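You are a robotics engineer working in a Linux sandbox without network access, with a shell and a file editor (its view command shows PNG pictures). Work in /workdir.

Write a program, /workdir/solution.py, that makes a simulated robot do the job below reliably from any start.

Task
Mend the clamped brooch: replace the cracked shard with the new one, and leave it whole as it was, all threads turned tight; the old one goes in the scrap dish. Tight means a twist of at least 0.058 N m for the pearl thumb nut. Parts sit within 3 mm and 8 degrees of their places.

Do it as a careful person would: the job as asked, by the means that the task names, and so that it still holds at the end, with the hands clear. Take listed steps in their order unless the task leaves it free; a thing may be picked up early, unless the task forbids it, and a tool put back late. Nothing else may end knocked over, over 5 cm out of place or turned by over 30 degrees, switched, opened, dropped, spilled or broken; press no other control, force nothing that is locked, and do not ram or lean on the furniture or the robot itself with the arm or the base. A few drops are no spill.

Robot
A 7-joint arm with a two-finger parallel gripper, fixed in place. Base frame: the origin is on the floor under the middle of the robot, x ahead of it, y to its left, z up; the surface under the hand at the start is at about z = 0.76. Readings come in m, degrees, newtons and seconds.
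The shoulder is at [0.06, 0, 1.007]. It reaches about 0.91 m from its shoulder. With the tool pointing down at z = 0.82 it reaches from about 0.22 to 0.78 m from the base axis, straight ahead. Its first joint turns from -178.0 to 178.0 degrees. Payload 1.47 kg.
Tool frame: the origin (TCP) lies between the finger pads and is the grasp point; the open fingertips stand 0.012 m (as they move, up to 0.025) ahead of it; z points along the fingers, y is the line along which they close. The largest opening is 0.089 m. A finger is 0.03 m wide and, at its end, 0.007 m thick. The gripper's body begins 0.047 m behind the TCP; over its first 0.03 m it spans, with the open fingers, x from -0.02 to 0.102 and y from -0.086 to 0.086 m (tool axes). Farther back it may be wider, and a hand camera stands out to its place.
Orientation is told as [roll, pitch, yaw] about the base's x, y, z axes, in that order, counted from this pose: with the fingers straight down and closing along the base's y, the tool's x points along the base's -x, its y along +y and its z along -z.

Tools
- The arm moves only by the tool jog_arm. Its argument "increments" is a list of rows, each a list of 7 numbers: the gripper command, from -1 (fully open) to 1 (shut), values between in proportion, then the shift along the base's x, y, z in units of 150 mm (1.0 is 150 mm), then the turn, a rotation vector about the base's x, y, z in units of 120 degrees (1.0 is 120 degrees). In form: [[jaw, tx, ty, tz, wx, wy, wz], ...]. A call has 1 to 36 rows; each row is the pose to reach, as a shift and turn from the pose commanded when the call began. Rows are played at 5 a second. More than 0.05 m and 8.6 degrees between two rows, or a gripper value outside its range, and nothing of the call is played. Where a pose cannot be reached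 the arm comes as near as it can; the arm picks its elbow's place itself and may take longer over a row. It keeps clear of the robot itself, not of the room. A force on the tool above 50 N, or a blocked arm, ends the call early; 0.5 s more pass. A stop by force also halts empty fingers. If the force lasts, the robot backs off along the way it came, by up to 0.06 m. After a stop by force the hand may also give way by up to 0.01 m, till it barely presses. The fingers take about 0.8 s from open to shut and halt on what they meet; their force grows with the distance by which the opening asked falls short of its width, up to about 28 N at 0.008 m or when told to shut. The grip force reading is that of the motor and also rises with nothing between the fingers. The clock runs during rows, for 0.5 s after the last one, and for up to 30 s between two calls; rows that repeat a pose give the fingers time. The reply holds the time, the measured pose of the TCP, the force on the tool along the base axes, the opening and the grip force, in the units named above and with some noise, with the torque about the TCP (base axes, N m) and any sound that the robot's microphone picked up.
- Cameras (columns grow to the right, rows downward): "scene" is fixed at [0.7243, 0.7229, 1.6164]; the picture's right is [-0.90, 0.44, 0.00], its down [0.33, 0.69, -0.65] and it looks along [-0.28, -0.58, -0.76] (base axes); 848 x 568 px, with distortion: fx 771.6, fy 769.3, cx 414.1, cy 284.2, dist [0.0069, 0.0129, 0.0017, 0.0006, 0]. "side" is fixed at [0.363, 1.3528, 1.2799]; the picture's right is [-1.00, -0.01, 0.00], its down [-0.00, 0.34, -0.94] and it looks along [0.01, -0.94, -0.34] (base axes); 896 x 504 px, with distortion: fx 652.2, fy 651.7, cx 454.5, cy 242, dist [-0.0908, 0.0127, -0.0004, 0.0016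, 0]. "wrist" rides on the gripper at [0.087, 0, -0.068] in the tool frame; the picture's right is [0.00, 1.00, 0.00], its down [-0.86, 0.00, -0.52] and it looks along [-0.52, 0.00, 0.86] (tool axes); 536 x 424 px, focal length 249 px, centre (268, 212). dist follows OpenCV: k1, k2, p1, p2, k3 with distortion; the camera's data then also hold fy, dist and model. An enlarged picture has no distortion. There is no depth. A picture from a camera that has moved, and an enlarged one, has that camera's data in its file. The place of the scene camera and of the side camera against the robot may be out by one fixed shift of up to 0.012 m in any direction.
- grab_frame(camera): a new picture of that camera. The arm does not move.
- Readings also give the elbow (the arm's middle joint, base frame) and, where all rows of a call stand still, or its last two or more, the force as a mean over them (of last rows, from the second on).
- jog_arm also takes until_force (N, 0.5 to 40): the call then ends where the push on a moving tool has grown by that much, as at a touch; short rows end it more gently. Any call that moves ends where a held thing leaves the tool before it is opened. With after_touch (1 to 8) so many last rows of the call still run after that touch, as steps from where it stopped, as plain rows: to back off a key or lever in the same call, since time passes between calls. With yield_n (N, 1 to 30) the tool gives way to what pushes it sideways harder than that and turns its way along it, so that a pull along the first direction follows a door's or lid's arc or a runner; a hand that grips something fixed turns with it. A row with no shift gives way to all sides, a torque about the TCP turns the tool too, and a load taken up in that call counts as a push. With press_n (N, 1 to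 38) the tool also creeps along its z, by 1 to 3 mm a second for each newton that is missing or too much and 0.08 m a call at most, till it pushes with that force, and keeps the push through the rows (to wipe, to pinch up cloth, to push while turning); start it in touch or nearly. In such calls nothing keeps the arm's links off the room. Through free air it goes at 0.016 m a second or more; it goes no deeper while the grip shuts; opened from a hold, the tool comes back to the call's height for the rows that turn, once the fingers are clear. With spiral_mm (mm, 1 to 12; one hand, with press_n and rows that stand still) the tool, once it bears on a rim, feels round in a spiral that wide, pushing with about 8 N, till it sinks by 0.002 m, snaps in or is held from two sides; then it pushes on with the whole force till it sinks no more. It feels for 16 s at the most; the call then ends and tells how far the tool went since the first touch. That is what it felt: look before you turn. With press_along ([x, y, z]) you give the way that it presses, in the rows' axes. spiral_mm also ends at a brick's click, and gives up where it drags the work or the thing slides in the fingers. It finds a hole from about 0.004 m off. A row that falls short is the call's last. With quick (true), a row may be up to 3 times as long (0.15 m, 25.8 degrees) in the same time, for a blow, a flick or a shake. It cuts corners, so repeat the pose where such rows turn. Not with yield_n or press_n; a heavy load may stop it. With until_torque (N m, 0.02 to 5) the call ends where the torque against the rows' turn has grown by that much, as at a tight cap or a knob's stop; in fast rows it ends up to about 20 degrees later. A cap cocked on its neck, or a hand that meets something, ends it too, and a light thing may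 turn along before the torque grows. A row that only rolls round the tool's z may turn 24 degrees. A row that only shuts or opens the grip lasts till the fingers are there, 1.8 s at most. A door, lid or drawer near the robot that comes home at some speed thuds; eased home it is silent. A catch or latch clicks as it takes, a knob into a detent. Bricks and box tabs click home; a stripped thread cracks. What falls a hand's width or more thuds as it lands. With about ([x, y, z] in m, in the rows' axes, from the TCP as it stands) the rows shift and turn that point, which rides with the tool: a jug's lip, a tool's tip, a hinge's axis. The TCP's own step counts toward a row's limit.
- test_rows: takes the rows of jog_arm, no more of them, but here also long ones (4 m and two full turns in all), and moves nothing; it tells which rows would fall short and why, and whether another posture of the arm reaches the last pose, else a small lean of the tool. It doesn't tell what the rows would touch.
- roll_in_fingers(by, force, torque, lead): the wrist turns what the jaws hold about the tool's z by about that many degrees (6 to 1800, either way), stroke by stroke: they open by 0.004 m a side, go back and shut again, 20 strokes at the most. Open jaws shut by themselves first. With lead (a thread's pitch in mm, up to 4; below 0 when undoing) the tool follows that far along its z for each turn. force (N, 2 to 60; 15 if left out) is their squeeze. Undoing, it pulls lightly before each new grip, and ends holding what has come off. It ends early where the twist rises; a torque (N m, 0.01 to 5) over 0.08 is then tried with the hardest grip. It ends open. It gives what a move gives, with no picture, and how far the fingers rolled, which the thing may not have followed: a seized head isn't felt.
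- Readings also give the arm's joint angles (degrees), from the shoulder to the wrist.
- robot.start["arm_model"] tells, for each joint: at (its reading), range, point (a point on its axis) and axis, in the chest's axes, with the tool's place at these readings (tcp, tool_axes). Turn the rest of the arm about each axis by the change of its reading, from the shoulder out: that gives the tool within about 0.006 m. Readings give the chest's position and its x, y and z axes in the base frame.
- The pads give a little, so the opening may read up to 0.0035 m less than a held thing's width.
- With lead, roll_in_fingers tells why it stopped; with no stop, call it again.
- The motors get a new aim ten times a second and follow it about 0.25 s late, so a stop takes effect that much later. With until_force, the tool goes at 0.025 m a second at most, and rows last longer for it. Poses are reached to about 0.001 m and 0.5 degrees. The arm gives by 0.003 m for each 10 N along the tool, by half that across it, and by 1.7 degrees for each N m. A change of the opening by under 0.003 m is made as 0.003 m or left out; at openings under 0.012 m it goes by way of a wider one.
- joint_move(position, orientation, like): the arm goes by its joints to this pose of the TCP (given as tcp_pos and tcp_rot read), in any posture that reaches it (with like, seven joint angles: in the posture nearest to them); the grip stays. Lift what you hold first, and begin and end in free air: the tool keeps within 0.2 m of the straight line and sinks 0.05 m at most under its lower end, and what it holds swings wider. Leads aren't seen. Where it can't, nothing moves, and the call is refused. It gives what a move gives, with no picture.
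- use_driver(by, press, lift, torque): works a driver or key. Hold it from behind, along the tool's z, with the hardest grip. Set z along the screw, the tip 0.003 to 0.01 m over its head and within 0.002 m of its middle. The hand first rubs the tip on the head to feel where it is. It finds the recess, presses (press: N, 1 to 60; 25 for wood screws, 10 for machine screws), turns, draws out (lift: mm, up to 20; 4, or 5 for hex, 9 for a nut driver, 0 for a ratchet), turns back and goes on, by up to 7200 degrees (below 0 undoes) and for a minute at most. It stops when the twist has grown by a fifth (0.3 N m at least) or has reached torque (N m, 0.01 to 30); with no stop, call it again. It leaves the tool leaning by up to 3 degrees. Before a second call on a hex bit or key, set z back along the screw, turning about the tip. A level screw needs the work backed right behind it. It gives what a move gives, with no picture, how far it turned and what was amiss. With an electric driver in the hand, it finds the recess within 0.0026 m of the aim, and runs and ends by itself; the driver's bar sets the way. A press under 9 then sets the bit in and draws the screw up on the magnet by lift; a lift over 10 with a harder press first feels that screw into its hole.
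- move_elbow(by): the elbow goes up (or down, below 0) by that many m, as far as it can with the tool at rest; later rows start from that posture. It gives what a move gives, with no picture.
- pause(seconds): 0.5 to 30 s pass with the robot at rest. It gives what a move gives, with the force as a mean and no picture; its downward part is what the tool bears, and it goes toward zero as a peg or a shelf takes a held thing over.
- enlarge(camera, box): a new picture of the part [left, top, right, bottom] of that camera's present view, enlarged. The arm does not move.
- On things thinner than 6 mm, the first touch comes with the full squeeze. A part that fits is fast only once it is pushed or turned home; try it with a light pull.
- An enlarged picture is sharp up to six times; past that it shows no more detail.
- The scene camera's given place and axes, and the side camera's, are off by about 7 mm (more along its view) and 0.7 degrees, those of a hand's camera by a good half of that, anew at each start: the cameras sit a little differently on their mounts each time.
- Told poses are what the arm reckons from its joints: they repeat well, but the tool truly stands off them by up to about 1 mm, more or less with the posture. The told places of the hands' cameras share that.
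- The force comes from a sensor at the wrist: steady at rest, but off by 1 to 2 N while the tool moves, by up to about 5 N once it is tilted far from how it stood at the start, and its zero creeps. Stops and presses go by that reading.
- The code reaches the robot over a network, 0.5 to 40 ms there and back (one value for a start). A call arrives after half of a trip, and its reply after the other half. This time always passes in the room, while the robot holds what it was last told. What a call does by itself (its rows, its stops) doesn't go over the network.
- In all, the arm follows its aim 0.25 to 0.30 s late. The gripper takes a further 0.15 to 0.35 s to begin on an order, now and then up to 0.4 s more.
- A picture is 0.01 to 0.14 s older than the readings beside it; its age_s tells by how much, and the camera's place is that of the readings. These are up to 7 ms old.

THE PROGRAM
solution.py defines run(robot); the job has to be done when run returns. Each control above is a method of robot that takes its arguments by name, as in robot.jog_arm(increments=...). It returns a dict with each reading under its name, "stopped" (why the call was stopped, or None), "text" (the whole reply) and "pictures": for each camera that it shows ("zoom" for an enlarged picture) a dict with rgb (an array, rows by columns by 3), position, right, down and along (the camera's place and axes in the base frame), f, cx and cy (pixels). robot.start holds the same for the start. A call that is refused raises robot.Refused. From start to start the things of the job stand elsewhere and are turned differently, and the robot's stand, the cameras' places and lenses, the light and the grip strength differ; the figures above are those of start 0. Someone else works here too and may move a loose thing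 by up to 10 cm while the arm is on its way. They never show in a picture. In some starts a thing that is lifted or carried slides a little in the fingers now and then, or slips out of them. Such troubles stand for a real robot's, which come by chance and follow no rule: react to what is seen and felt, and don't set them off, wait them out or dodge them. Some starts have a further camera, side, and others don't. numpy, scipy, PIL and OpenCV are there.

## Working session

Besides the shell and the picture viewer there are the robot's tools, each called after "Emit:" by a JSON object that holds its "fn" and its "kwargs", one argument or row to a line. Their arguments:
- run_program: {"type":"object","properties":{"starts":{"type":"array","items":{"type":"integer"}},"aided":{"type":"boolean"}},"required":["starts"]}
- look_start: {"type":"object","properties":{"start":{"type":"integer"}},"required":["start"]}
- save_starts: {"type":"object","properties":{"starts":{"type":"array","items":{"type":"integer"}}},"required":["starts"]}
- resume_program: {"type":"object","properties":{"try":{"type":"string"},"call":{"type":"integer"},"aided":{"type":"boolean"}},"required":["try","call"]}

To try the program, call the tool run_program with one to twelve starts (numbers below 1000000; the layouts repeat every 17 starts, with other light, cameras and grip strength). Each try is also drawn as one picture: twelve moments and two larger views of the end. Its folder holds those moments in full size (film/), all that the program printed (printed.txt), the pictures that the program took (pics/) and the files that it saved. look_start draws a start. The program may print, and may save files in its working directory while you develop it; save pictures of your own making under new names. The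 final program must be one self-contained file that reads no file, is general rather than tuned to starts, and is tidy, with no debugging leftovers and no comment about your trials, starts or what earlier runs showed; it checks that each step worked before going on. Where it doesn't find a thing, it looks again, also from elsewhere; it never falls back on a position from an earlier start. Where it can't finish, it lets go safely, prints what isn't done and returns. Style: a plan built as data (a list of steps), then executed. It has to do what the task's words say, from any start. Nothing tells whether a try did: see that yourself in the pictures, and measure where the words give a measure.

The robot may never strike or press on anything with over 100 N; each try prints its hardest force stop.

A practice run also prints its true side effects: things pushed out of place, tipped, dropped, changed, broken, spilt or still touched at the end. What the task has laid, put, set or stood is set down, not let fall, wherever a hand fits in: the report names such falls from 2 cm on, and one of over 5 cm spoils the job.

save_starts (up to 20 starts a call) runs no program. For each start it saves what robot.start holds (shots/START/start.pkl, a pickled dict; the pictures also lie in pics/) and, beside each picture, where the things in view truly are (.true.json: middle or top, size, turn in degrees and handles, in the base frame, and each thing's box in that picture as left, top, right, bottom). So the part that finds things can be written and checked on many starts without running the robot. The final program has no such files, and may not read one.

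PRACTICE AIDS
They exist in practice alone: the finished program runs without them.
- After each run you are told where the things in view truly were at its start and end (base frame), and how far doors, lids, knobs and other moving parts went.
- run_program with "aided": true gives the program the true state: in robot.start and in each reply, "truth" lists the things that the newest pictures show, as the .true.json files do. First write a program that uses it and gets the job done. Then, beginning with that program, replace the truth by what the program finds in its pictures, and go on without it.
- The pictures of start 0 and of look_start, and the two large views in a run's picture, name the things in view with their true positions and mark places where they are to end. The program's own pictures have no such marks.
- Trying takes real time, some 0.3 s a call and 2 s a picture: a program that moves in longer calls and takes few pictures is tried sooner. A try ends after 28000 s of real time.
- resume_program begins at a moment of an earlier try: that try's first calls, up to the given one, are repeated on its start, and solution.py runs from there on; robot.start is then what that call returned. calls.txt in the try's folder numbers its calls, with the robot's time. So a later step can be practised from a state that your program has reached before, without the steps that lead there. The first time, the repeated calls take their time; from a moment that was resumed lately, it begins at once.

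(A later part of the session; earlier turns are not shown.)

```bash
cd /workdir && wc -l src/*.py && cat build.sh && cat src/a_head.py src/d_arm.py
```

```text
   78 src/a_head.py
  158 src/b_shapes.py
  351 src/c_vision.py
  109 src/d_arm.py
  576 src/e_job.py
   55 src/f_plan.py
 1327 total
#!/bin/sh
# build.sh [dev]
cat src/a_head.py src/b_shapes.py src/c_vision.py src/d_arm.py src/e_job.py src/f_plan.py > solution.py
[ "$1" = dev ] && cat devwrap.py >> solution.py
python3 -m py_compile solution.py
"""Mend the clamped brooch: take it apart, scrap the cracked shard, rebuild it with the new one.

Poses are 4x4 matrices in the base frame. The brooch and its parts share one frame: the origin
lies midway between the studs (for a nut, on its axis) on the underside, x runs along the studs
away from the spoon's bowl, and z points up. Shapes are given in millimetres.
"""
import math
from collections import defaultdict
from dataclasses import dataclass, field
from itertools import product, repeat

import cv2
import numpy as np
from numpy.linalg import inv, norm
from scipy.optimize import least_squares
from scipy.spatial.transform import Rotation

MM = 0.001


# ---------------------------------------------------------------- poses

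def pose(x=0.0, y=0.0, z=0.0, yaw=0.0, pitch=0.0, roll=0.0):
    matrix = np.eye(4)
    matrix[:3, :3] = Rotation.from_euler("xyz", [roll, pitch, yaw], degrees=True).as_matrix()
    matrix[:3, 3] = x, y, z
    return matrix


def nudge(step):
    """The pose for three shifts in millimetres and a rotation vector in degrees."""
    matrix = pose(*np.multiply(step[:3], MM))
    matrix[:3, :3] = Rotation.from_rotvec(step[3:], degrees=True).as_matrix()
    return matrix


def step_between(a, b):
    """The inverse of nudge: the step that leads from pose a to pose b, in the axes of a."""
    change = inv(a) @ b
    turn = Rotation.from_matrix(change[:3, :3]).as_rotvec(degrees=True)
    return np.r_[change[:3, 3] / MM, turn]


def raised(matrix, height):
    return pose(z=height) @ matrix


def yaw_of(matrix):
    return math.degrees(math.atan2(matrix[1, 0], matrix[0, 0]))


def bearing_of(matrix):
    return math.degrees(math.atan2(matrix[1, 3], matrix[0, 3]))


def wrapped(angle):
    return (angle + 180) % 360 - 180


def tilt_of(matrix):
    return math.degrees(math.acos(np.clip(matrix[2, 2], -1, 1)))


def apply(matrix, points):
    return np.asarray(points) @ matrix[:3, :3].T + matrix[:3, 3]


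def apart(a, b):
    """The horizontal distance between two poses."""
    return norm(a[:2, 3] - b[:2, 3])


def finger_reach(gap):
    """How far the fingertips stand ahead of the TCP at this opening."""
    return MM * np.interp(gap / MM, [0, 8, 23, 30, 45, 60, 89],
                          [24.5, 25.1, 25.4, 24.9, 23.5, 21.1, 12.3])



# ---------------------------------------------------------------- the arm

WIDE_OPEN = 0.089
SHOULDER = np.array([0.06, 0.0])
FINGERS_DOWN = pose(roll=180)


class Setback(Exception):
    """A step went wrong in a way that another attempt may mend."""


class Arm:
    """Moves the tool to absolute poses and takes pictures with the wrist camera."""

    def __init__(self, robot):
        self.robot, self.reading = robot, robot.start
        self.aim = self.commanded = self.tool
        self.gap = WIDE_OPEN
        self.mount_error = np.zeros(6)
        lens = robot.start["pictures"]["wrist"]
        self.focal, self.picture_size = lens["f"], np.array(lens["rgb"].shape[1::-1])

    @property
    def tool(self):
        roll, pitch, yaw = self.reading["tcp_rot"]
        return pose(*self.reading["tcp_pos"], yaw, pitch, roll) @ pose(pitch=180)

    @property
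    def width(self):
        return self.reading["width"]

    def height_over(self, target):
        return self.tool[2, 3] - target[2, 3]

    def play(self, rows, quick=False, **limits):
        """Play rows of pose and gap. Returns whether a limit, or the arm's reach, cut them short."""
        start = self.commanded
        increments = [np.r_[1 - 2 * gap / WIDE_OPEN, (target - start)[:3, 3] / 0.15,
                            start[:3, :3] @ step_between(start, target)[3:] / 120].tolist()
                      for target, gap in rows]
        self.reading = self.robot.jog_arm(increments=increments, quick=quick, **limits)
        stopped = self.reading["stopped"] or ""
        cut_short = bool(stopped) or "out of reach" in self.reading["text"]
        self.aim, self.gap = rows[-1]
        if "row's line" in stopped:
            self.aim = raised(self.aim, self.height_over(self.aim))
        elif cut_short:
            self.aim = self.tool
        self.commanded = self.aim
        if stopped and (not limits or "left the tool" in stopped):
            raise Setback(stopped)
        return cut_short

    def move(self, target, stride=0.04, **limits):
        """Go to a pose in a straight line, by at most `stride` a row."""
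        start, step = self.aim, step_between(self.aim, target)
        count = max(1, math.ceil(norm(step[:3]) * MM / stride), math.ceil(norm(step[3:]) / 7.5))
        rows = [(start @ nudge(step * i / count), self.gap) for i in range(1, count + 1)]
        return any(self.play(rows[i:i + 36], **limits) for i in range(0, count, 36))

    def rise(self, height, stride=0.04):
        self.move(raised(self.aim, height), stride)

    def lower(self, depth, force=2):
        """Go down gently. Returns whether something was touched."""
        return self.move(raised(self.aim, -depth), 1.2 * MM, until_force=force)

    def travel(self, target, clear_height):
        """Go to a pose in free air, crossing no lower than a height, and turning as the wrist allows."""
        wrist = self.reading["joint angles"][6] + bearing_of(target) - bearing_of(self.aim)
        turn = wrapped(wrist + yaw_of(self.aim) - yaw_of(target)) - wrist
        if abs(turn) > 170:
            self.rise(max(0, clear_height - self.aim[2, 3]))
            self.move(turned(self.aim, [-turn / 2])[0])
        ends = (self.aim, target) if apart(self.aim, target) > 5 * MM else ()
        corners = [raised(end, clear_height - end[2, 3]) for end in ends if end[2, 3] < clear_height - MM]
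        if any(self.move(corner) for corner in [*corners, target]):
            return
        if norm(step_between(target, self.tool)) > 1.5:
            self.play([(target, self.gap)] * 8)
        miss = step_between(self.commanded, self.tool)
        if norm(miss) > 1.5:
            self.aim = self.commanded = self.tool
            self.move(target)
        else:
            self.commanded = self.commanded @ nudge(0.3 * miss)

    def swing_to(self, target):
        """Go to a pose high in free air by the joints, ending with the elbow up."""
        angles = Rotation.from_matrix((target @ pose(pitch=180))[:3, :3]).as_euler("xyz", degrees=True)
        self.reading = self.robot.joint_move(position=target[:3, 3].tolist(), orientation=angles.tolist(),
                                             like=[bearing_of(target), 20, 0, 100, 0, 60, 0])
        self.aim = self.commanded = self.tool if self.reading["stopped"] else target

    def set_gap(self, gap):
        if gap != self.gap:
            self.play([(self.aim, gap)])

    def look(self, point, half_size):
        """A wrist picture, enlarged to show about `half_size` on each side of a point."""
        x, y, z = apply(inv(self.tool @ WRIST_MOUNT), point)
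        size = self.picture_size
        half = size * np.clip(half_size * self.focal / z / size[1], 1 / 12, 1 / 2)
        centre = np.clip(size / 2 + np.array([x, y]) / z * self.focal, half, size - half)
        box = [round(side) for side in np.r_[centre - half, centre + half]]
        picture = self.robot.enlarge(camera="wrist", box=box)["pictures"]["zoom"]
        return View(picture, self.tool[:3, 3], self.width, self.mount_error)
```

```bash
cd /workdir && cat src/e_job.py
```

```text
# ---------------------------------------------------------------- the things

TABLE_HEIGHT = 0.76
STUD_TIPS = 50 * MM
TRAVEL_HEIGHT = 98 * MM
SHARD_REST = 10.7 * MM
DISH_FLOOR = 4 * MM
FINGER_ROOM = 40 * MM
SURE, LIKELY = 0.6, 0.45
SEARCH_PATTERN = [(0, 0), (0, 0.16), (0, -0.16), (-0.14, 0.08), (-0.14, -0.08), (0.14, 0.08), (0.14, -0.08)]

SWING = 40
STROKE_RISE = 0.7 * MM * 2 * SWING / 360
THREAD_LENGTH = 4.3 * MM
TIGHTENING_TORQUE, PROOF_TORQUE = 0.11, 0.08


def grasp(x, tips, gap, lean=0):
    """The tool's pose on a part, from where the fingertips (their lower corner if leaning) are."""
    corner = pose(-15 * MM if lean else 0, 0, finger_reach(gap * MM))
    return pose(x * MM, 0, tips * MM) @ FINGERS_DOWN @ pose(pitch=lean) @ inv(corner)


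def pinches(xs, z, width, turns=(0,)):
    """Spots at which the fingers can close across a part, each with the part's width there."""
    return [(pose(x * MM, 0, z * MM, turn), width * MM) for x in xs for turn in turns]


def pinching(spot, width, lean):
    """The tool's pose with a spot held near the corner of the pads."""
    return spot @ FINGERS_DOWN @ pose(pitch=lean) @ pose(9 * MM, 0, 4 * MM - finger_reach(width))


@dataclass(eq=False)
class Thing:
    """A loose thing: its pose on a level surface, where it was last, and a spot kept for it.

    `settled` tells that it lay level there and has not been touched since.
    """
    name: str
    shape: Shape
    lying: np.ndarray = field(default_factory=pose)
    place: np.ndarray = None
    parking: np.ndarray = None
    settled: bool = True


@dataclass(eq=False)
class Part(Thing):
    """A part of the brooch.

    `seat` is its pose on the studs, `grasp` the tool's pose for taking it, and `hold` its pose in
    the tool's frame while it is held. A nut's `rise` is how far it is screwed up from its seat.
    """
    seat: np.ndarray = None
    grasp: np.ndarray = None
    width: float = 0.0
    opening: float = 0.0
    pinches: list = None
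    mounted: bool = True
    hold: np.ndarray = None
    rise: float = 0.0


def brooch_parts():
    """The parts, with their seats in the brooch's frame."""
    all_round = (0, 45, -45, 90)
    nuts = [Part(name, NUT, seat=pose(20 * side * MM, 0, 43 * MM), grasp=grasp(8 * side, 2.8, 15),
                 width=14.7 * MM, opening=21.5 * MM, pinches=pinches([0], 5.5, 15, all_round))
            for name, side in (("outer nut", 1), ("inner nut", -1))]
    spray = Part("leaf spray", SPRAY, seat=pose(z=40 * MM), grasp=grasp(0, 3.5, 15),
                 width=12 * MM, opening=20 * MM, pinches=pinches([0], 7.5, 12, all_round))
    spoon = Part("spoon", SPOON, pose(z=2 * MM, pitch=2.1), seat=pose(z=37 * MM),
                 grasp=grasp(-57, -3, 8, lean=14), width=7 * MM, opening=18 * MM,
                 pinches=pinches([-55, -35, -15, 5, 25], 1.5, 15))
    shards = [Part(name, SHARD, seat=pose(z=30 * MM), grasp=grasp(0, 1, 44),
                   width=44 * MM, opening=58 * MM, mounted=mounted,
                   pinches=pinches([-20, -10, 0, 10, 20], 3.3, 44) + pinches([0], 3.3, 78, [90]))
              for name, mounted in (("cracked shard", True), ("new shard", False))]
    return [*nuts, spray, spoon, *shards]


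def viewpoint(place, height, back=0.0):
    """A tool pose for looking down on a place, drawn into the arm's reach if need be."""
    tool = pose(*place[:3, 3], yaw_of(place)) @ pose(-back, 0, height) @ FINGERS_DOWN
    stretch = tool[:2, 3] - SHOULDER
    tool[:2, 3] = SHOULDER + stretch * np.clip(
        norm(stretch), 0.24, 0.71 - 0.3 * (tool[2, 3] - 0.82)) / norm(stretch)
    return tool


# ---------------------------------------------------------------- the job

class Job:
    """What is known of the bench, and the steps that can be done on it."""

    def __init__(self, robot):
        self.arm = Arm(robot)
        self.start = robot.start
        self.parts = brooch_parts()
        self.dish = Thing("scrap dish", DISH)
        self.things = {thing.name: thing for thing in [*self.parts, self.dish]}
        self.table = TABLE_HEIGHT
        self.brooch = self.survey = self.room = None
        self.held, self.grip = None, 0.0

    def rise_to(self, height):
        self.arm.rise(max(0, self.table + height - self.arm.aim[2, 3]), stride=0.015)

    def travel(self, target, tolerance, height=TRAVEL_HEIGHT):
        """Go to a pose, if need be anew from the usual posture. Returns whether the tool got there."""
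        arm = self.arm
        arm.travel(target, self.table + height)
        if norm(step_between(arm.tool, target)) > tolerance:
            self.rise_to(0.2)
            arm.swing_to(viewpoint(self.brooch, 0.22))
            arm.travel(target, self.table + height)
        return norm(step_between(arm.tool, target)) <= tolerance

    def reach(self, target, **options):
        if not self.travel(target, 3, **options):
            raise Setback("the arm cannot get there")

    def go_to_look(self, place, height, back=0.0):
        self.travel(viewpoint(place, height, back), 20)
        if not self.held:
            self.arm.set_gap(WIDE_OPEN)

    def go_over(self, shape, place):
        self.go_to_look(place, 0.11, shape.ends[1] - 4 * MM)

    def look_at(self, shape, place, margin):
        """A picture of a shape's surroundings, leaving out another thing that the fingers hold."""
        view = self.arm.look(apply(place, shape.middle), np.ptp(shape.ends) / 2 + margin + 10 * MM)
        if self.held and self.held.shape is not shape:
            view.hide(apply(self.arm.tool @ self.held.hold, 1.05 * self.held.shape.edges[:, :3]))
        return view

    def sight(self, shape, place, radius=4 * MM, turn=3, freedom=FLAT):
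        """The pose of a shape near a place as seen from where the arm is, or None."""
        view = self.look_at(shape, place, radius)
        score, place = find(view, shape, place, radius, turn, freedom)[0]
        return place if score > shape.sure else None

    def is_at(self, shape, place, tolerance):
        seen = self.sight(shape, place)
        return seen is not None and norm(step_between(place, seen)) < tolerance

    def others(self, thing):
        return [other for other in self.things.values() if other is not thing and other.place is not None]

    # ---- finding things

    def brooch_guesses(self):
        """Where the brooch may be: by the first pictures, then by looking around."""
        def guesses(views):
            bench, found = pose(0.3, 0, self.table), []
            starts = turned(bench, range(0, 360, 6))
            for view in views:
                found += Search([view], BROOCH, bench[:3, 3], 0.6, 3 * MM).best(starts, 2)
            return [place for _, place in best_first(found) if 0.25 < norm(place[:2, 3]) < 0.8]

        pictures = self.start["pictures"]
        yield from guesses([View(pictures["scene"]),
                            View(pictures["wrist"], self.start["tcp_pos"], self.start["width"])])
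        for bearing in (0, 45, -45):
            place = pose(yaw=bearing) @ pose(0.6, 0, self.table)
            self.arm.swing_to(viewpoint(place, 0.35))
            yield from guesses([self.arm.look(place[:3, 3], 1)])

    def find_brooch(self):
        for guess in self.brooch_guesses():
            try:
                self.arm.swing_to(viewpoint(guess, 0.22))
            except self.arm.robot.Refused:
                continue
            place = self.sight(BROOCH, guess, 0.045, 14, FLAT_AT_ANY_HEIGHT)
            if place is not None:
                self.brooch = raised(place, self.table - place[2, 3])
                return
        raise Setback("the brooch is nowhere to be seen")

    def survey_table(self):
        """Map the bare table and feel its height."""
        self.survey = []
        for along in (0.08, -0.04, -0.2):
            self.go_to_look(self.brooch @ pose(along), 0.22)
            self.survey.append(self.arm.look(apply(self.brooch, [along, 0, 0]), 0.22))
        xs, ys = (self.brooch[i, 3] + np.arange(-0.55, 0.55, 2 * MM) for i in (0, 1))
        self.room = xs, ys, clearances(self.survey, xs, ys, self.table)
        spot = self.free_spot(self.things["outer nut"])
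        self.arm.set_gap(0)
        self.reach(spot @ pose(z=finger_reach(0) + 15 * MM) @ FINGERS_DOWN)
        if not self.arm.lower(30 * MM):
            raise Setback("the table is not where it seemed to be")
        self.table = self.brooch[2, 3] = self.arm.tool[2, 3] - finger_reach(0)

    def measure_brooch(self):
        """Look at the brooch from several sides, which also shows how the camera is mounted."""
        views = []
        for yaw, ahead, height in ((0, 0.02, 0.16), (-70, -0.03, 0.12), (0, -0.06, 0.12),
                                   (70, -0.03, 0.12), (0, 0, 0.1)):
            self.go_to_look(self.brooch @ pose(-0.015, yaw=yaw), height, -ahead)
            views.append(self.arm.look(apply(self.brooch, [-0.02, 0, 0.03]), 0.08))
        brooch, mount_error, score = calibrate(views, self.brooch)
        if score < BROOCH.sure:
            raise Setback("the views of the brooch do not agree")
        self.brooch, self.arm.mount_error = brooch, mount_error
        for part in self.parts:
            part.seat = brooch @ part.seat
            if part.mounted:
                part.place = part.seat

    def spot(self, thing):
        """Find a thing for the first time, starting from the survey's pictures."""
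        fits = []
        for view in self.survey:
            view.correct(self.arm.mount_error)
            fits += find(view, thing.shape, raised(self.brooch, SHARD_REST * (thing.shape is SHARD)), 0.25, 180)
        thing.place = best_first(fits)[0][1]
        self.locate(thing)

    def locate(self, thing):
        """See exactly where a loose thing is, searching for it if it is not where it was left."""
        if thing.settled:
            thing.place = self.handiest(thing.shape, thing.place)
            self.go_over(thing.shape, thing.place)
            place = self.sight(thing.shape, thing.place, 15 * MM, 10)
            if place is not None:
                thing.place = place
                return
        place = self.search(thing)
        thing.settled = tilt_of(place) < 4
        thing.place = self.handiest(thing.shape, place) if thing.settled else place

    def search(self, thing):
        """The pose of a thing that has been moved or has fallen, sought ever farther off."""
        last, seen = pose(*thing.place[:2, 3], self.table, yaw_of(self.brooch)), []
        for offset in SEARCH_PATTERN:
            for score, guess in self.look_round(thing, last @ pose(*offset), 0.17, 0.1):
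                if score < LIKELY or any(apart(guess, place) < 12 * MM for place in seen):
                    continue
                seen.append(guess)
                for closer, place in self.look_round(thing, guess, 0.13, 15 * MM)[:1]:
                    if closer > SURE or (apart(guess, place) < 3 * MM and score + closer > 2 * SURE):
                        return place
        raise Setback(f"the {thing.name} is nowhere to be seen")

    def look_round(self, thing, place, height, radius):
        """Scored poses of a thing near a place, from three sides, that are not other things."""
        centre, views = pose(*place[:2, 3], self.table, yaw_of(self.brooch)), []
        for side in turned(centre, (-55, 0, 55)):
            self.go_to_look(side, height)
            views.append(self.look_at(thing.shape, raised(side, 15 * MM), radius + 20 * MM))
            for other in self.others(thing):
                if other.shape is thing.shape:
                    views[-1].hide(apply(other.place, other.shape.blocks[0]))
        return [(score, fit) for score, fit in find_anyhow(views, thing.shape, centre[:3, 3], radius)
                if self.headroom(thing, apply(fit, [thing.shape.middle])) > -9 * MM]

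    def handiest(self, shape, place):
        """Of the poses in which a shape looks the same, the one turned most like the brooch."""
        turn = wrapped(yaw_of(self.brooch) - yaw_of(place))
        return place @ pose(yaw=shape.symmetry * round(turn / shape.symmetry) if shape.symmetry else turn)

    def free_spot(self, part, elbow_room=FINGER_ROOM):
        """A pose on bare table near the brooch, with room around the part for the fingers."""
        xs, ys, room = self.room
        grid = np.stack(np.meshgrid(xs, ys), -1)
        taken = [(BROOCH, self.brooch)] + [
            (other.shape, place) for other in self.others(part)
            for place in (other.place, other.parking) if place is not None]
        for shape, place in taken:
            for x, y in shape.spine(place):
                room = np.minimum(room, np.hypot(xs - x, ys[:, None] - y) - shape.half_width)
        spots = grid[::4, ::4].reshape(-1, 2)
        heading = pose(yaw=yaw_of(self.brooch))
        cells = (spots[:, None] + part.shape.spine(heading) - grid[0, 0]) / (xs[1] - xs[0])
        margin = sample(np.float32(room), cells).min(1) - part.shape.half_width
        stretch = norm(spots + (heading @ part.grasp)[:2, 3], axis=1)
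        merit = (np.minimum(margin, elbow_room) - 0.03 * norm(spots - self.brooch[:2, 3], axis=1)
                 - np.maximum(abs(stretch - 0.5) - 0.17, 0))
        return pose(*spots[merit.argmax()], self.table) @ heading @ part.lying

    # ---- taking and carrying

    def headroom(self, thing, points):
        """How far some points keep above the table, the clamp and all things but one."""
        return min(points[:, 2].min() - self.table, BROOCH.headroom(self.brooch, points),
                   *(other.shape.headroom(other.place, points) for other in self.others(thing)))

    def finger_room(self, part, tool, gap):
        return self.headroom(part, apply(tool, np.vstack(hand_blocks(gap))))

    def close_on(self, part, place):
        """Lower the open fingers round a part, shut them, and feel that it is between them."""
        arm, target = self.arm, place @ part.grasp
        part.settled, self.grip = False, part.width
        arm.set_gap(part.opening)
        self.reach(raised(target, 24 * MM))
        if arm.lower(24 * MM, 2.5):
            if arm.height_over(target) > 2 * MM:
                raise Setback(f"the fingers met something above the {part.name}")
            arm.rise(1 * MM)
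        if not part.mounted and not self.is_at(part.shape, place, 4):
            raise Setback(f"the {part.name} has been moved")
        arm.set_gap(0)
        part.mounted &= arm.width > part.width / 2
        self.check_grip(part)

    def check_grip(self, part):
        if abs(self.arm.width - self.grip) > 2 * MM:
            raise Setback(f"the {part.name} is not squarely between the fingers")

    def best_pinch(self, part):
        """The roomiest way to pinch a part as it lies, with the hand as upright as can be.

        Returns the tool's pose, the opening, and the tool's pose on the part for laying it down.
        """
        ways = []
        for (spot, width), flip in product(part.pinches, range(0, 360, part.shape.symmetry or 180)):
            there = part.place @ pose(yaw=flip) @ spot
            lean = math.degrees(math.atan2(-there[2, 0], there[2, 2]))
            tool, opening = pinching(there, width, lean), min(width + 12 * MM, WIDE_OPEN)
            room = self.finger_room(part, tool @ pose(z=-4 * MM), opening)
            off_centre = abs(spot[0, 3] - part.shape.middle[0])
            merit = (min(room / MM, 5) - tilt_of(tool @ FINGERS_DOWN) / 6 - max(-lean, 0) / 15
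                     - off_centre / (20 * MM) - abs(wrapped(yaw_of(tool) - yaw_of(self.brooch))) / 200)
            ways.append((merit, (tool, opening, pinching(spot, width, np.clip(lean, -20, 60)))))
        return best_first(ways)[0][1]

    def rescue(self, part):
        """Pinch a part that lies askew or hemmed in, and lay it the right way up on open table."""
        arm = self.arm
        target, opening, laying = self.best_pinch(part)
        part.settled = False
        arm.set_gap(opening)
        self.reach(target @ pose(z=-30 * MM))
        if arm.move(target, 1.2 * MM, until_force=2):
            if arm.height_over(target) > 6 * MM:
                raise Setback(f"the fingers met something above the {part.name}")
            arm.rise(1 * MM)
        arm.set_gap(0)
        if arm.width < 4 * MM:
            raise Setback(f"the fingers missed the {part.name}")
        self.held, self.grip, part.hold = part, arm.width, inv(laying)
        arm.rise(24 * MM, stride=3 * MM)
        spot = self.free_spot(part, 0.09)
        self.reach(raised(spot @ laying, 0.06), height=TRAVEL_HEIGHT + part.shape.radius / 2)
        self.set_down(part, spot)

    def note_hold(self, part, place):
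        """See a gripped part that still rests at a known height."""
        seen = self.sight(part.shape, place)
        if seen is None:
            raise Setback(f"the {part.name} is not to be seen between the fingers")
        part.place, part.hold = seen, inv(self.arm.tool) @ seen

    def make_handy(self, part):
        """Find a loose part, and bring it to lie level with room for the fingers."""
        for _ in range(4):
            self.locate(part)
            room = self.finger_room(part, part.place @ part.grasp, part.opening)
            if part.settled and room > -2 * MM:
                return
            self.rescue(part)
        raise Setback(f"the {part.name} still lies askew")

    def fetch(self, part):
        """Make sure that the part is in the fingers and clear of what it lay on."""
        if self.held is part:
            return
        if not part.mounted:
            self.make_handy(part)
        if part.shape is NUT and apart(part.place, part.seat) < 3 * MM:
            self.unscrew(part)
        else:
            self.close_on(part, part.place)
            self.note_hold(part, part.place)
            if part.mounted:
                part.seat = part.place
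        self.held, part.mounted = part, False
        self.arm.rise(24 * MM, stride=3 * MM)
        self.check_grip(part)

    def set_down(self, part, place, slack=7 * MM):
        """Lower the held part until it is borne, then let go of it."""
        self.reach(raised(place @ inv(part.hold), 18 * MM))
        self.check_grip(part)
        if not self.arm.lower(28 * MM):
            raise Setback(f"nothing bears the {part.name}")
        part.place, part.settled = place, True
        self.let_go(slack)

    def let_go(self, slack=7 * MM):
        self.arm.set_gap(min(self.grip + slack, WIDE_OPEN))
        self.held = None
        self.arm.rise(30 * MM, stride=10 * MM)

    def lower_onto_studs(self, part, place):
        """Bring the held part down over the studs to a pose, feeling for the holes if it catches."""
        arm = self.arm
        hover = self.table + STUD_TIPS + 4 * MM - place[2, 3]
        target = place @ inv(part.hold)
        self.reach(raised(target, hover))
        self.check_grip(part)
        if not self.is_at(part.shape, arm.tool @ part.hold, 1):
            self.set_down(part, self.free_spot(part))
            raise Setback(f"the {part.name} slid in the fingers")
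        touched = arm.lower(hover + 4 * MM, 3)
        if touched and arm.height_over(target) > 1.5 * MM:
            arm.play([(arm.aim, 0)] * 2, press_n=8, spiral_mm=3, press_along=[0, 0, -1])
        if not touched or abs(arm.height_over(target) + 0.8 * MM) > 2.3 * MM:
            arm.rise(hover - arm.height_over(target), stride=3 * MM)
            self.set_down(part, self.free_spot(part))
            raise Setback(f"the {part.name} did not go down over the studs")

    # ---- the nuts

    def on_stud(self, nut, angle):
        return nut.seat @ pose(z=max(nut.rise, 0), yaw=angle)

    def sweep(self, nut, way, gap, rows=4):
        """Rows that swing the fingers about the nut's axis; anticlockwise for way 1."""
        return [(self.on_stud(nut, way * angle) @ inv(nut.hold), gap)
                for angle in np.linspace(-SWING, SWING, rows + 1)]

    def spin(self, nut, way, strokes):
        """Turn the gripped nut on by some strokes, each with a new grip."""
        rows = []
        for _ in range(strokes):
            rows += self.sweep(nut, -way, nut.opening) + self.sweep(nut, way, 0)
            nut.rise += way * STROKE_RISE
        self.arm.play(rows, quick=True)
        self.check_grip(nut)

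    def comes_free(self):
        """Pull lightly at the gripped nut, and stop pulling if the thread holds it."""
        arm = self.arm
        aim, before = arm.aim, arm.tool
        arm.play([(raised(aim, arm.height_over(aim) + 3 * MM), 0)] * 2)
        if arm.height_over(before) > 1.5 * MM:
            return True
        arm.move(aim)
        return False

    def unscrew(self, nut):
        if not nut.mounted:
            nut.mounted, nut.rise = True, nut.place[2, 3] - nut.seat[2, 3]
        self.close_on(nut, self.on_stud(nut, SWING))
        self.note_hold(nut, self.on_stud(nut, SWING))
        nut.seat[:2, 3] = nut.place[:2, 3]
        while not self.comes_free():
            if nut.rise > 2 * THREAD_LENGTH:
                raise Setback(f"the {nut.name} does not come off")
            self.spin(nut, 1, 3 if nut.rise + 5 * STROKE_RISE < THREAD_LENGTH else 1)

    def start_thread(self, nut):
        self.fetch(nut)
        nut.rise = THREAD_LENGTH
        self.lower_onto_studs(nut, self.on_stud(nut, SWING))
        self.arm.play(self.sweep(nut, -1, 0, rows=10))
        self.held, nut.mounted, nut.place = None, True, nut.seat
        self.spin(nut, -1, 2)
        if self.comes_free():
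            self.held, nut.mounted = nut, False
            self.arm.rise(15 * MM, stride=3 * MM)
            self.set_down(nut, self.free_spot(nut))
            raise Setback(f"the thread of the {nut.name} did not catch")

    def twist(self, nut, torque):
        """One slow stroke that ends at a torque. Returns the degrees turned, or None if it never did."""
        arm = self.arm
        arm.set_gap(nut.opening)
        rows = self.sweep(nut, -1, 0, rows=16)
        arm.move(rows[0][0])
        arm.set_gap(0)
        self.check_grip(nut)
        start = arm.tool
        stopped = arm.play(rows[1:], until_torque=torque)
        turned = abs(step_between(start, arm.tool)[5])
        nut.rise -= STROKE_RISE * turned / (2 * SWING)
        return turned if stopped else None

    # ---- the steps of the plan

    def keep_room(self, *parts):
        for part in parts:
            part.parking = self.free_spot(part)

    def set_aside(self, part):
        self.fetch(part)
        self.set_down(part, self.free_spot(part))

    def lies_in_dish(self, part):
        self.locate(part)
        view = self.look_at(part.shape, part.place, 15 * MM)
        return colour_match(view, DISH_AROUND_SHARD, part.place) > 0.75

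    def scrap(self, part):
        if not part.mounted and not self.held and self.lies_in_dish(part):
            return
        self.fetch(part)
        self.locate(self.dish)
        floor = raised(self.dish.place, DISH_FLOOR)
        self.reach(raised(floor @ inv(part.hold), 30 * MM))
        view = self.look_at(DISH, self.dish.place, 20 * MM)
        score, place = find(view, DISH, self.dish.place, 30 * MM, 6)[0]
        if apart(place, floor) > 6 * MM or colour_match(view, DISH.colours, place) < 0.7:
            raise Setback("the scrap dish has been moved")
        self.set_down(part, floor, slack=5 * MM)
        if not self.lies_in_dish(part):
            raise Setback(f"the {part.name} is not in the scrap dish")

    def mount(self, part):
        self.fetch(part)
        self.lower_onto_studs(part, part.seat)
        part.place = part.seat
        self.let_go()
        self.go_over(part.shape, part.seat)
        if not self.is_at(part.shape, part.seat, 2.5):
            raise Setback(f"the {part.name} does not sit in its place")
        part.mounted = True

    def screw_on(self, nut):
        if nut.mounted:
            self.close_on(nut, self.on_stud(nut, -SWING))
        else:
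            self.start_thread(nut)
        while nut.rise > 4 * STROKE_RISE:
            self.spin(nut, -1, min(3, int(nut.rise / STROKE_RISE) - 3))
        for _ in range(10):
            if self.twist(nut, TIGHTENING_TORQUE) is not None:
                break
        self.let_go()

    def prove_tight(self, nut):
        """The nut has to stand on its seat and to withstand more than the twist asked for."""
        self.close_on(nut, self.on_stud(nut, SWING))
        if not self.is_at(NUT, nut.seat, 1.5):
            raise Setback(f"the {nut.name} is not down on its seat")
        for _ in range(4):
            turned = self.twist(nut, PROOF_TORQUE)
            if turned is not None and turned < 6:
                self.let_go()
                return
            self.twist(nut, TIGHTENING_TORQUE)
        raise Setback(f"the {nut.name} does not get tight")

    def inspect(self):
        self.go_to_look(self.brooch, 0.17)
        if not self.is_at(BROOCH, self.brooch, 3):
            raise Setback("the brooch does not look whole")

    # ---- after a setback, and at the end

    def recover(self):
        """Keep a part that is still held; else open the fingers and get clear."""
        arm, part = self.arm, self.held
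        if part and arm.width > max(self.grip / 2, 4 * MM):
            self.grip = arm.width
            return
        if part:
            part.place = arm.tool @ part.hold
        self.held = None
        arm.set_gap(min(max(arm.gap, arm.width + 6 * MM), WIDE_OPEN))
        self.rise_to(TRAVEL_HEIGHT)

    def withdraw(self):
        """Put down whatever is held and lift the hand clear."""
        self.recover()
        if self.held:
            self.set_down(self.held, self.free_spot(self.held))
        self.rise_to(0.16)
```

```bash
cd /workdir && cat src/f_plan.py devwrap.py summ.sh
```

```text
# ---------------------------------------------------------------- the plan

PLAN = [
    (Job.find_brooch,),
    (Job.survey_table,),
    (Job.measure_brooch,),
    (Job.spot, "new shard"),
    (Job.spot, "scrap dish"),
    (Job.keep_room, "spoon", "leaf spray"),
    (Job.set_aside, "outer nut"),
    (Job.set_aside, "inner nut"),
    (Job.set_aside, "leaf spray"),
    (Job.set_aside, "spoon"),
    (Job.scrap, "cracked shard"),
    (Job.mount, "new shard"),
    (Job.mount, "spoon"),
    (Job.mount, "leaf spray"),
    (Job.screw_on, "inner nut"),
    (Job.screw_on, "outer nut"),
    (Job.prove_tight, "inner nut"),
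    (Job.prove_tight, "outer nut"),
    (Job.inspect,),
]
WITHDRAWAL = (Job.withdraw,)
ATTEMPTS = 5


def describe(step):
    return " ".join([step[0].__name__.replace("_", " "), *step[1:]])


def carry_out(job, step):
    """Do one step, trying again after each setback. Returns whether it is done."""
    action, *names = step
    for attempt in range(ATTEMPTS):
        try:
            if attempt:
                job.recover()
            action(job, *(job.things[name] for name in names))
            return True
        except (Setback, job.arm.robot.Refused) as setback:
            print(f"{describe(step)}: {setback}")
    return False


def run(robot):
    job, steps = Job(robot), list(PLAN)
    try:
        while steps and carry_out(job, steps[0]):
            steps.pop(0)
    finally:
        if not carry_out(job, WITHDRAWAL):
            steps.append(WITHDRAWAL)
        print("Not done: " + ", ".join(map(describe, steps)) if steps else "The brooch is mended.")


# ======== development wrapper
import pickle as _pk, base64 as _b64, traceback as _tb
_LOG = open('log.txt', 'w'); _N = [0, 0]
_print = print
def log(*a): _print(*a, file=_LOG, flush=True)
np.set_printoptions(suppress=True, precision=1, linewidth=200)
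class _Rb:
    def __init__(s, r): s._r = r; s.start = r.start; s.Refused = r.Refused; s.last = None
    def __getattr__(s, n):
        def f(**k):
            _N[0] += 1; r = getattr(s._r, n)(**k); s.last = r
            if 'sound' in r['text']: log('   SOUND', r['text'].replace('\n', '|')[-200:])
            return r
        return f
_play = Arm.play
def _p(s, rows, quick=False, **k):
    try: return _play(s, rows, quick, **k)
    finally:
        r = s.reading; log('   jog', _N[0], r['time'], len(rows), list(k), 'z', round((s.tool[2, 3] - .76) * 1000, 1), 'e', (s.tool - rows[-1][0])[:3, 3] * 1000, 'F', r['force'], 'w', r['width'], r['finger_force'], (r['stopped'] or '')[:60], *(['REACH', r['joint angles']] if 'out of reach' in r['text'] else []))
Arm.play = _p
_sw = Arm.swing_to
def _w(s, t): log('   SWING from', s.reading['joint angles']); _sw(s, t); log('   SWING to', s.reading['joint angles'], s.reading['stopped'])
Arm.swing_to = _w
_look = Arm.look
def _l(s, point, half):
    v = _look(s, point, half); _N[1] += 1
    _pk.dump(dict(s.robot.last['pictures']['zoom'], T=s.tool, gap=s.width, e=s.mount_error, truth=s.robot.last.get('truth')), open(f'{_N[1]:03d}.pkl', 'wb'))
    log('  LOOK', _N[1], 'call', _N[0]); return v
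Arm.look = _l
_find = find
def find(view, shape, around, *a, **k):
    R = _find(view, shape, around, *a, **k)
    log('    find', [k for k in 'NUT SHARD SPOON SPRAY DISH BROOCH'.split() if globals()[k] is shape][0], [round(float(r[0]), 2) for r in R][:4], round(colour_match(view, shape.colours, R[0][1]), 2), R[0][1][:3, 3] * 1000, step_between(around, R[0][1])[[0, 1, 5]])
    return R
_fa = find_anyhow
def find_anyhow(views, shape, centre, radius):
    R = _fa(views, shape, centre, radius); s, p = R[0]
    log('    ANYHOW r', radius, [round(float(r[0]), 2) for r in R[:5]], apply(p, shape.middle) * 1000, 'yaw', round(yaw_of(p)), 'tilt', round(tilt_of(p)), 'n', p[:3, 2] * 100)
    return R
_ca = calibrate
def calibrate(*a): r = _ca(*a); log('    CAL', round(float(r[2]), 2), r[1]); return r
_se = Job.search
def _s(s, thing):
    try: return _se(s, thing)
    finally: log('    TRUTH', [(t['centre'], t['yaw'], t['tilt']) for t in s.arm.robot.last.get('truth') or [] if thing.name.split()[-1] in t['name'] and 'tilt' in t])
Job.search = _s
_bp = Job.best_pinch
def _b(s, part):
    tool, opening, laying = r = _bp(s, part)
    log('    PINCH at', (inv(part.place) @ tool @ pose(-.009, 0, .02))[:3, 3] * 1000, 'open', round(opening * 1000), 'roll', round(tilt_of(tool @ FINGERS_DOWN)), 'turn', round(wrapped(yaw_of(tool) - yaw_of(s.brooch))), 'lay', round(tilt_of(laying @ FINGERS_DOWN)), 'room', round(s.finger_room(part, tool @ pose(z=-4 * MM), opening) * 1000, 1))
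    return r
Job.best_pinch = _b
def _state(job):
    return dict(things={n: {k: v for k, v in vars(t).items() if k not in ('shape', 'grasp', 'lying', 'pinches')} for n, t in job.things.items()}, table=job.table, brooch=job.brooch,
                held=job.held and job.held.name, room=job.room, arm={k: getattr(job.arm, k) for k in ('aim', 'commanded', 'gap', 'mount_error', 'focal', 'picture_size', 'reading')})
_co = carry_out
def carry_out(job, step):
    import resource; log('STEP', describe(step), 'after call', _N[0], 'MB', resource.getrusage(resource.RUSAGE_SELF).ru_maxrss // 1024, job.arm.reading['time'])
    st = _state(job); st['arm']['reading'] = {k: v for k, v in st['arm']['reading'].items() if k != 'pictures'}
    _pk.dump(st, open(f'state{(PLAN + [WITHDRAWAL]).index(step):02d}_{_N[0]}.pk', 'wb'))
    return _co(job, step)
def print(*a): log('SETBACK', *a); _print(*a)
_run = run
def run(robot): _run(_Rb(robot))
#!/bin/sh
# summ.sh RUNPREFIX : setbacks and recoveries
for d in runs/$1*; do echo "== $d $(grep STEP $d/log.txt | tail -1 | awk '{print $(NF-1),"MB",$NF,"s"}')"; grep "INJECT\|SETBACK\|PINCH\|REACH\|SOUND\|r 0.015" $d/log.txt | grep -v "injected drop" | sed 's/  */ /g' | cut -c1-150; done
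```

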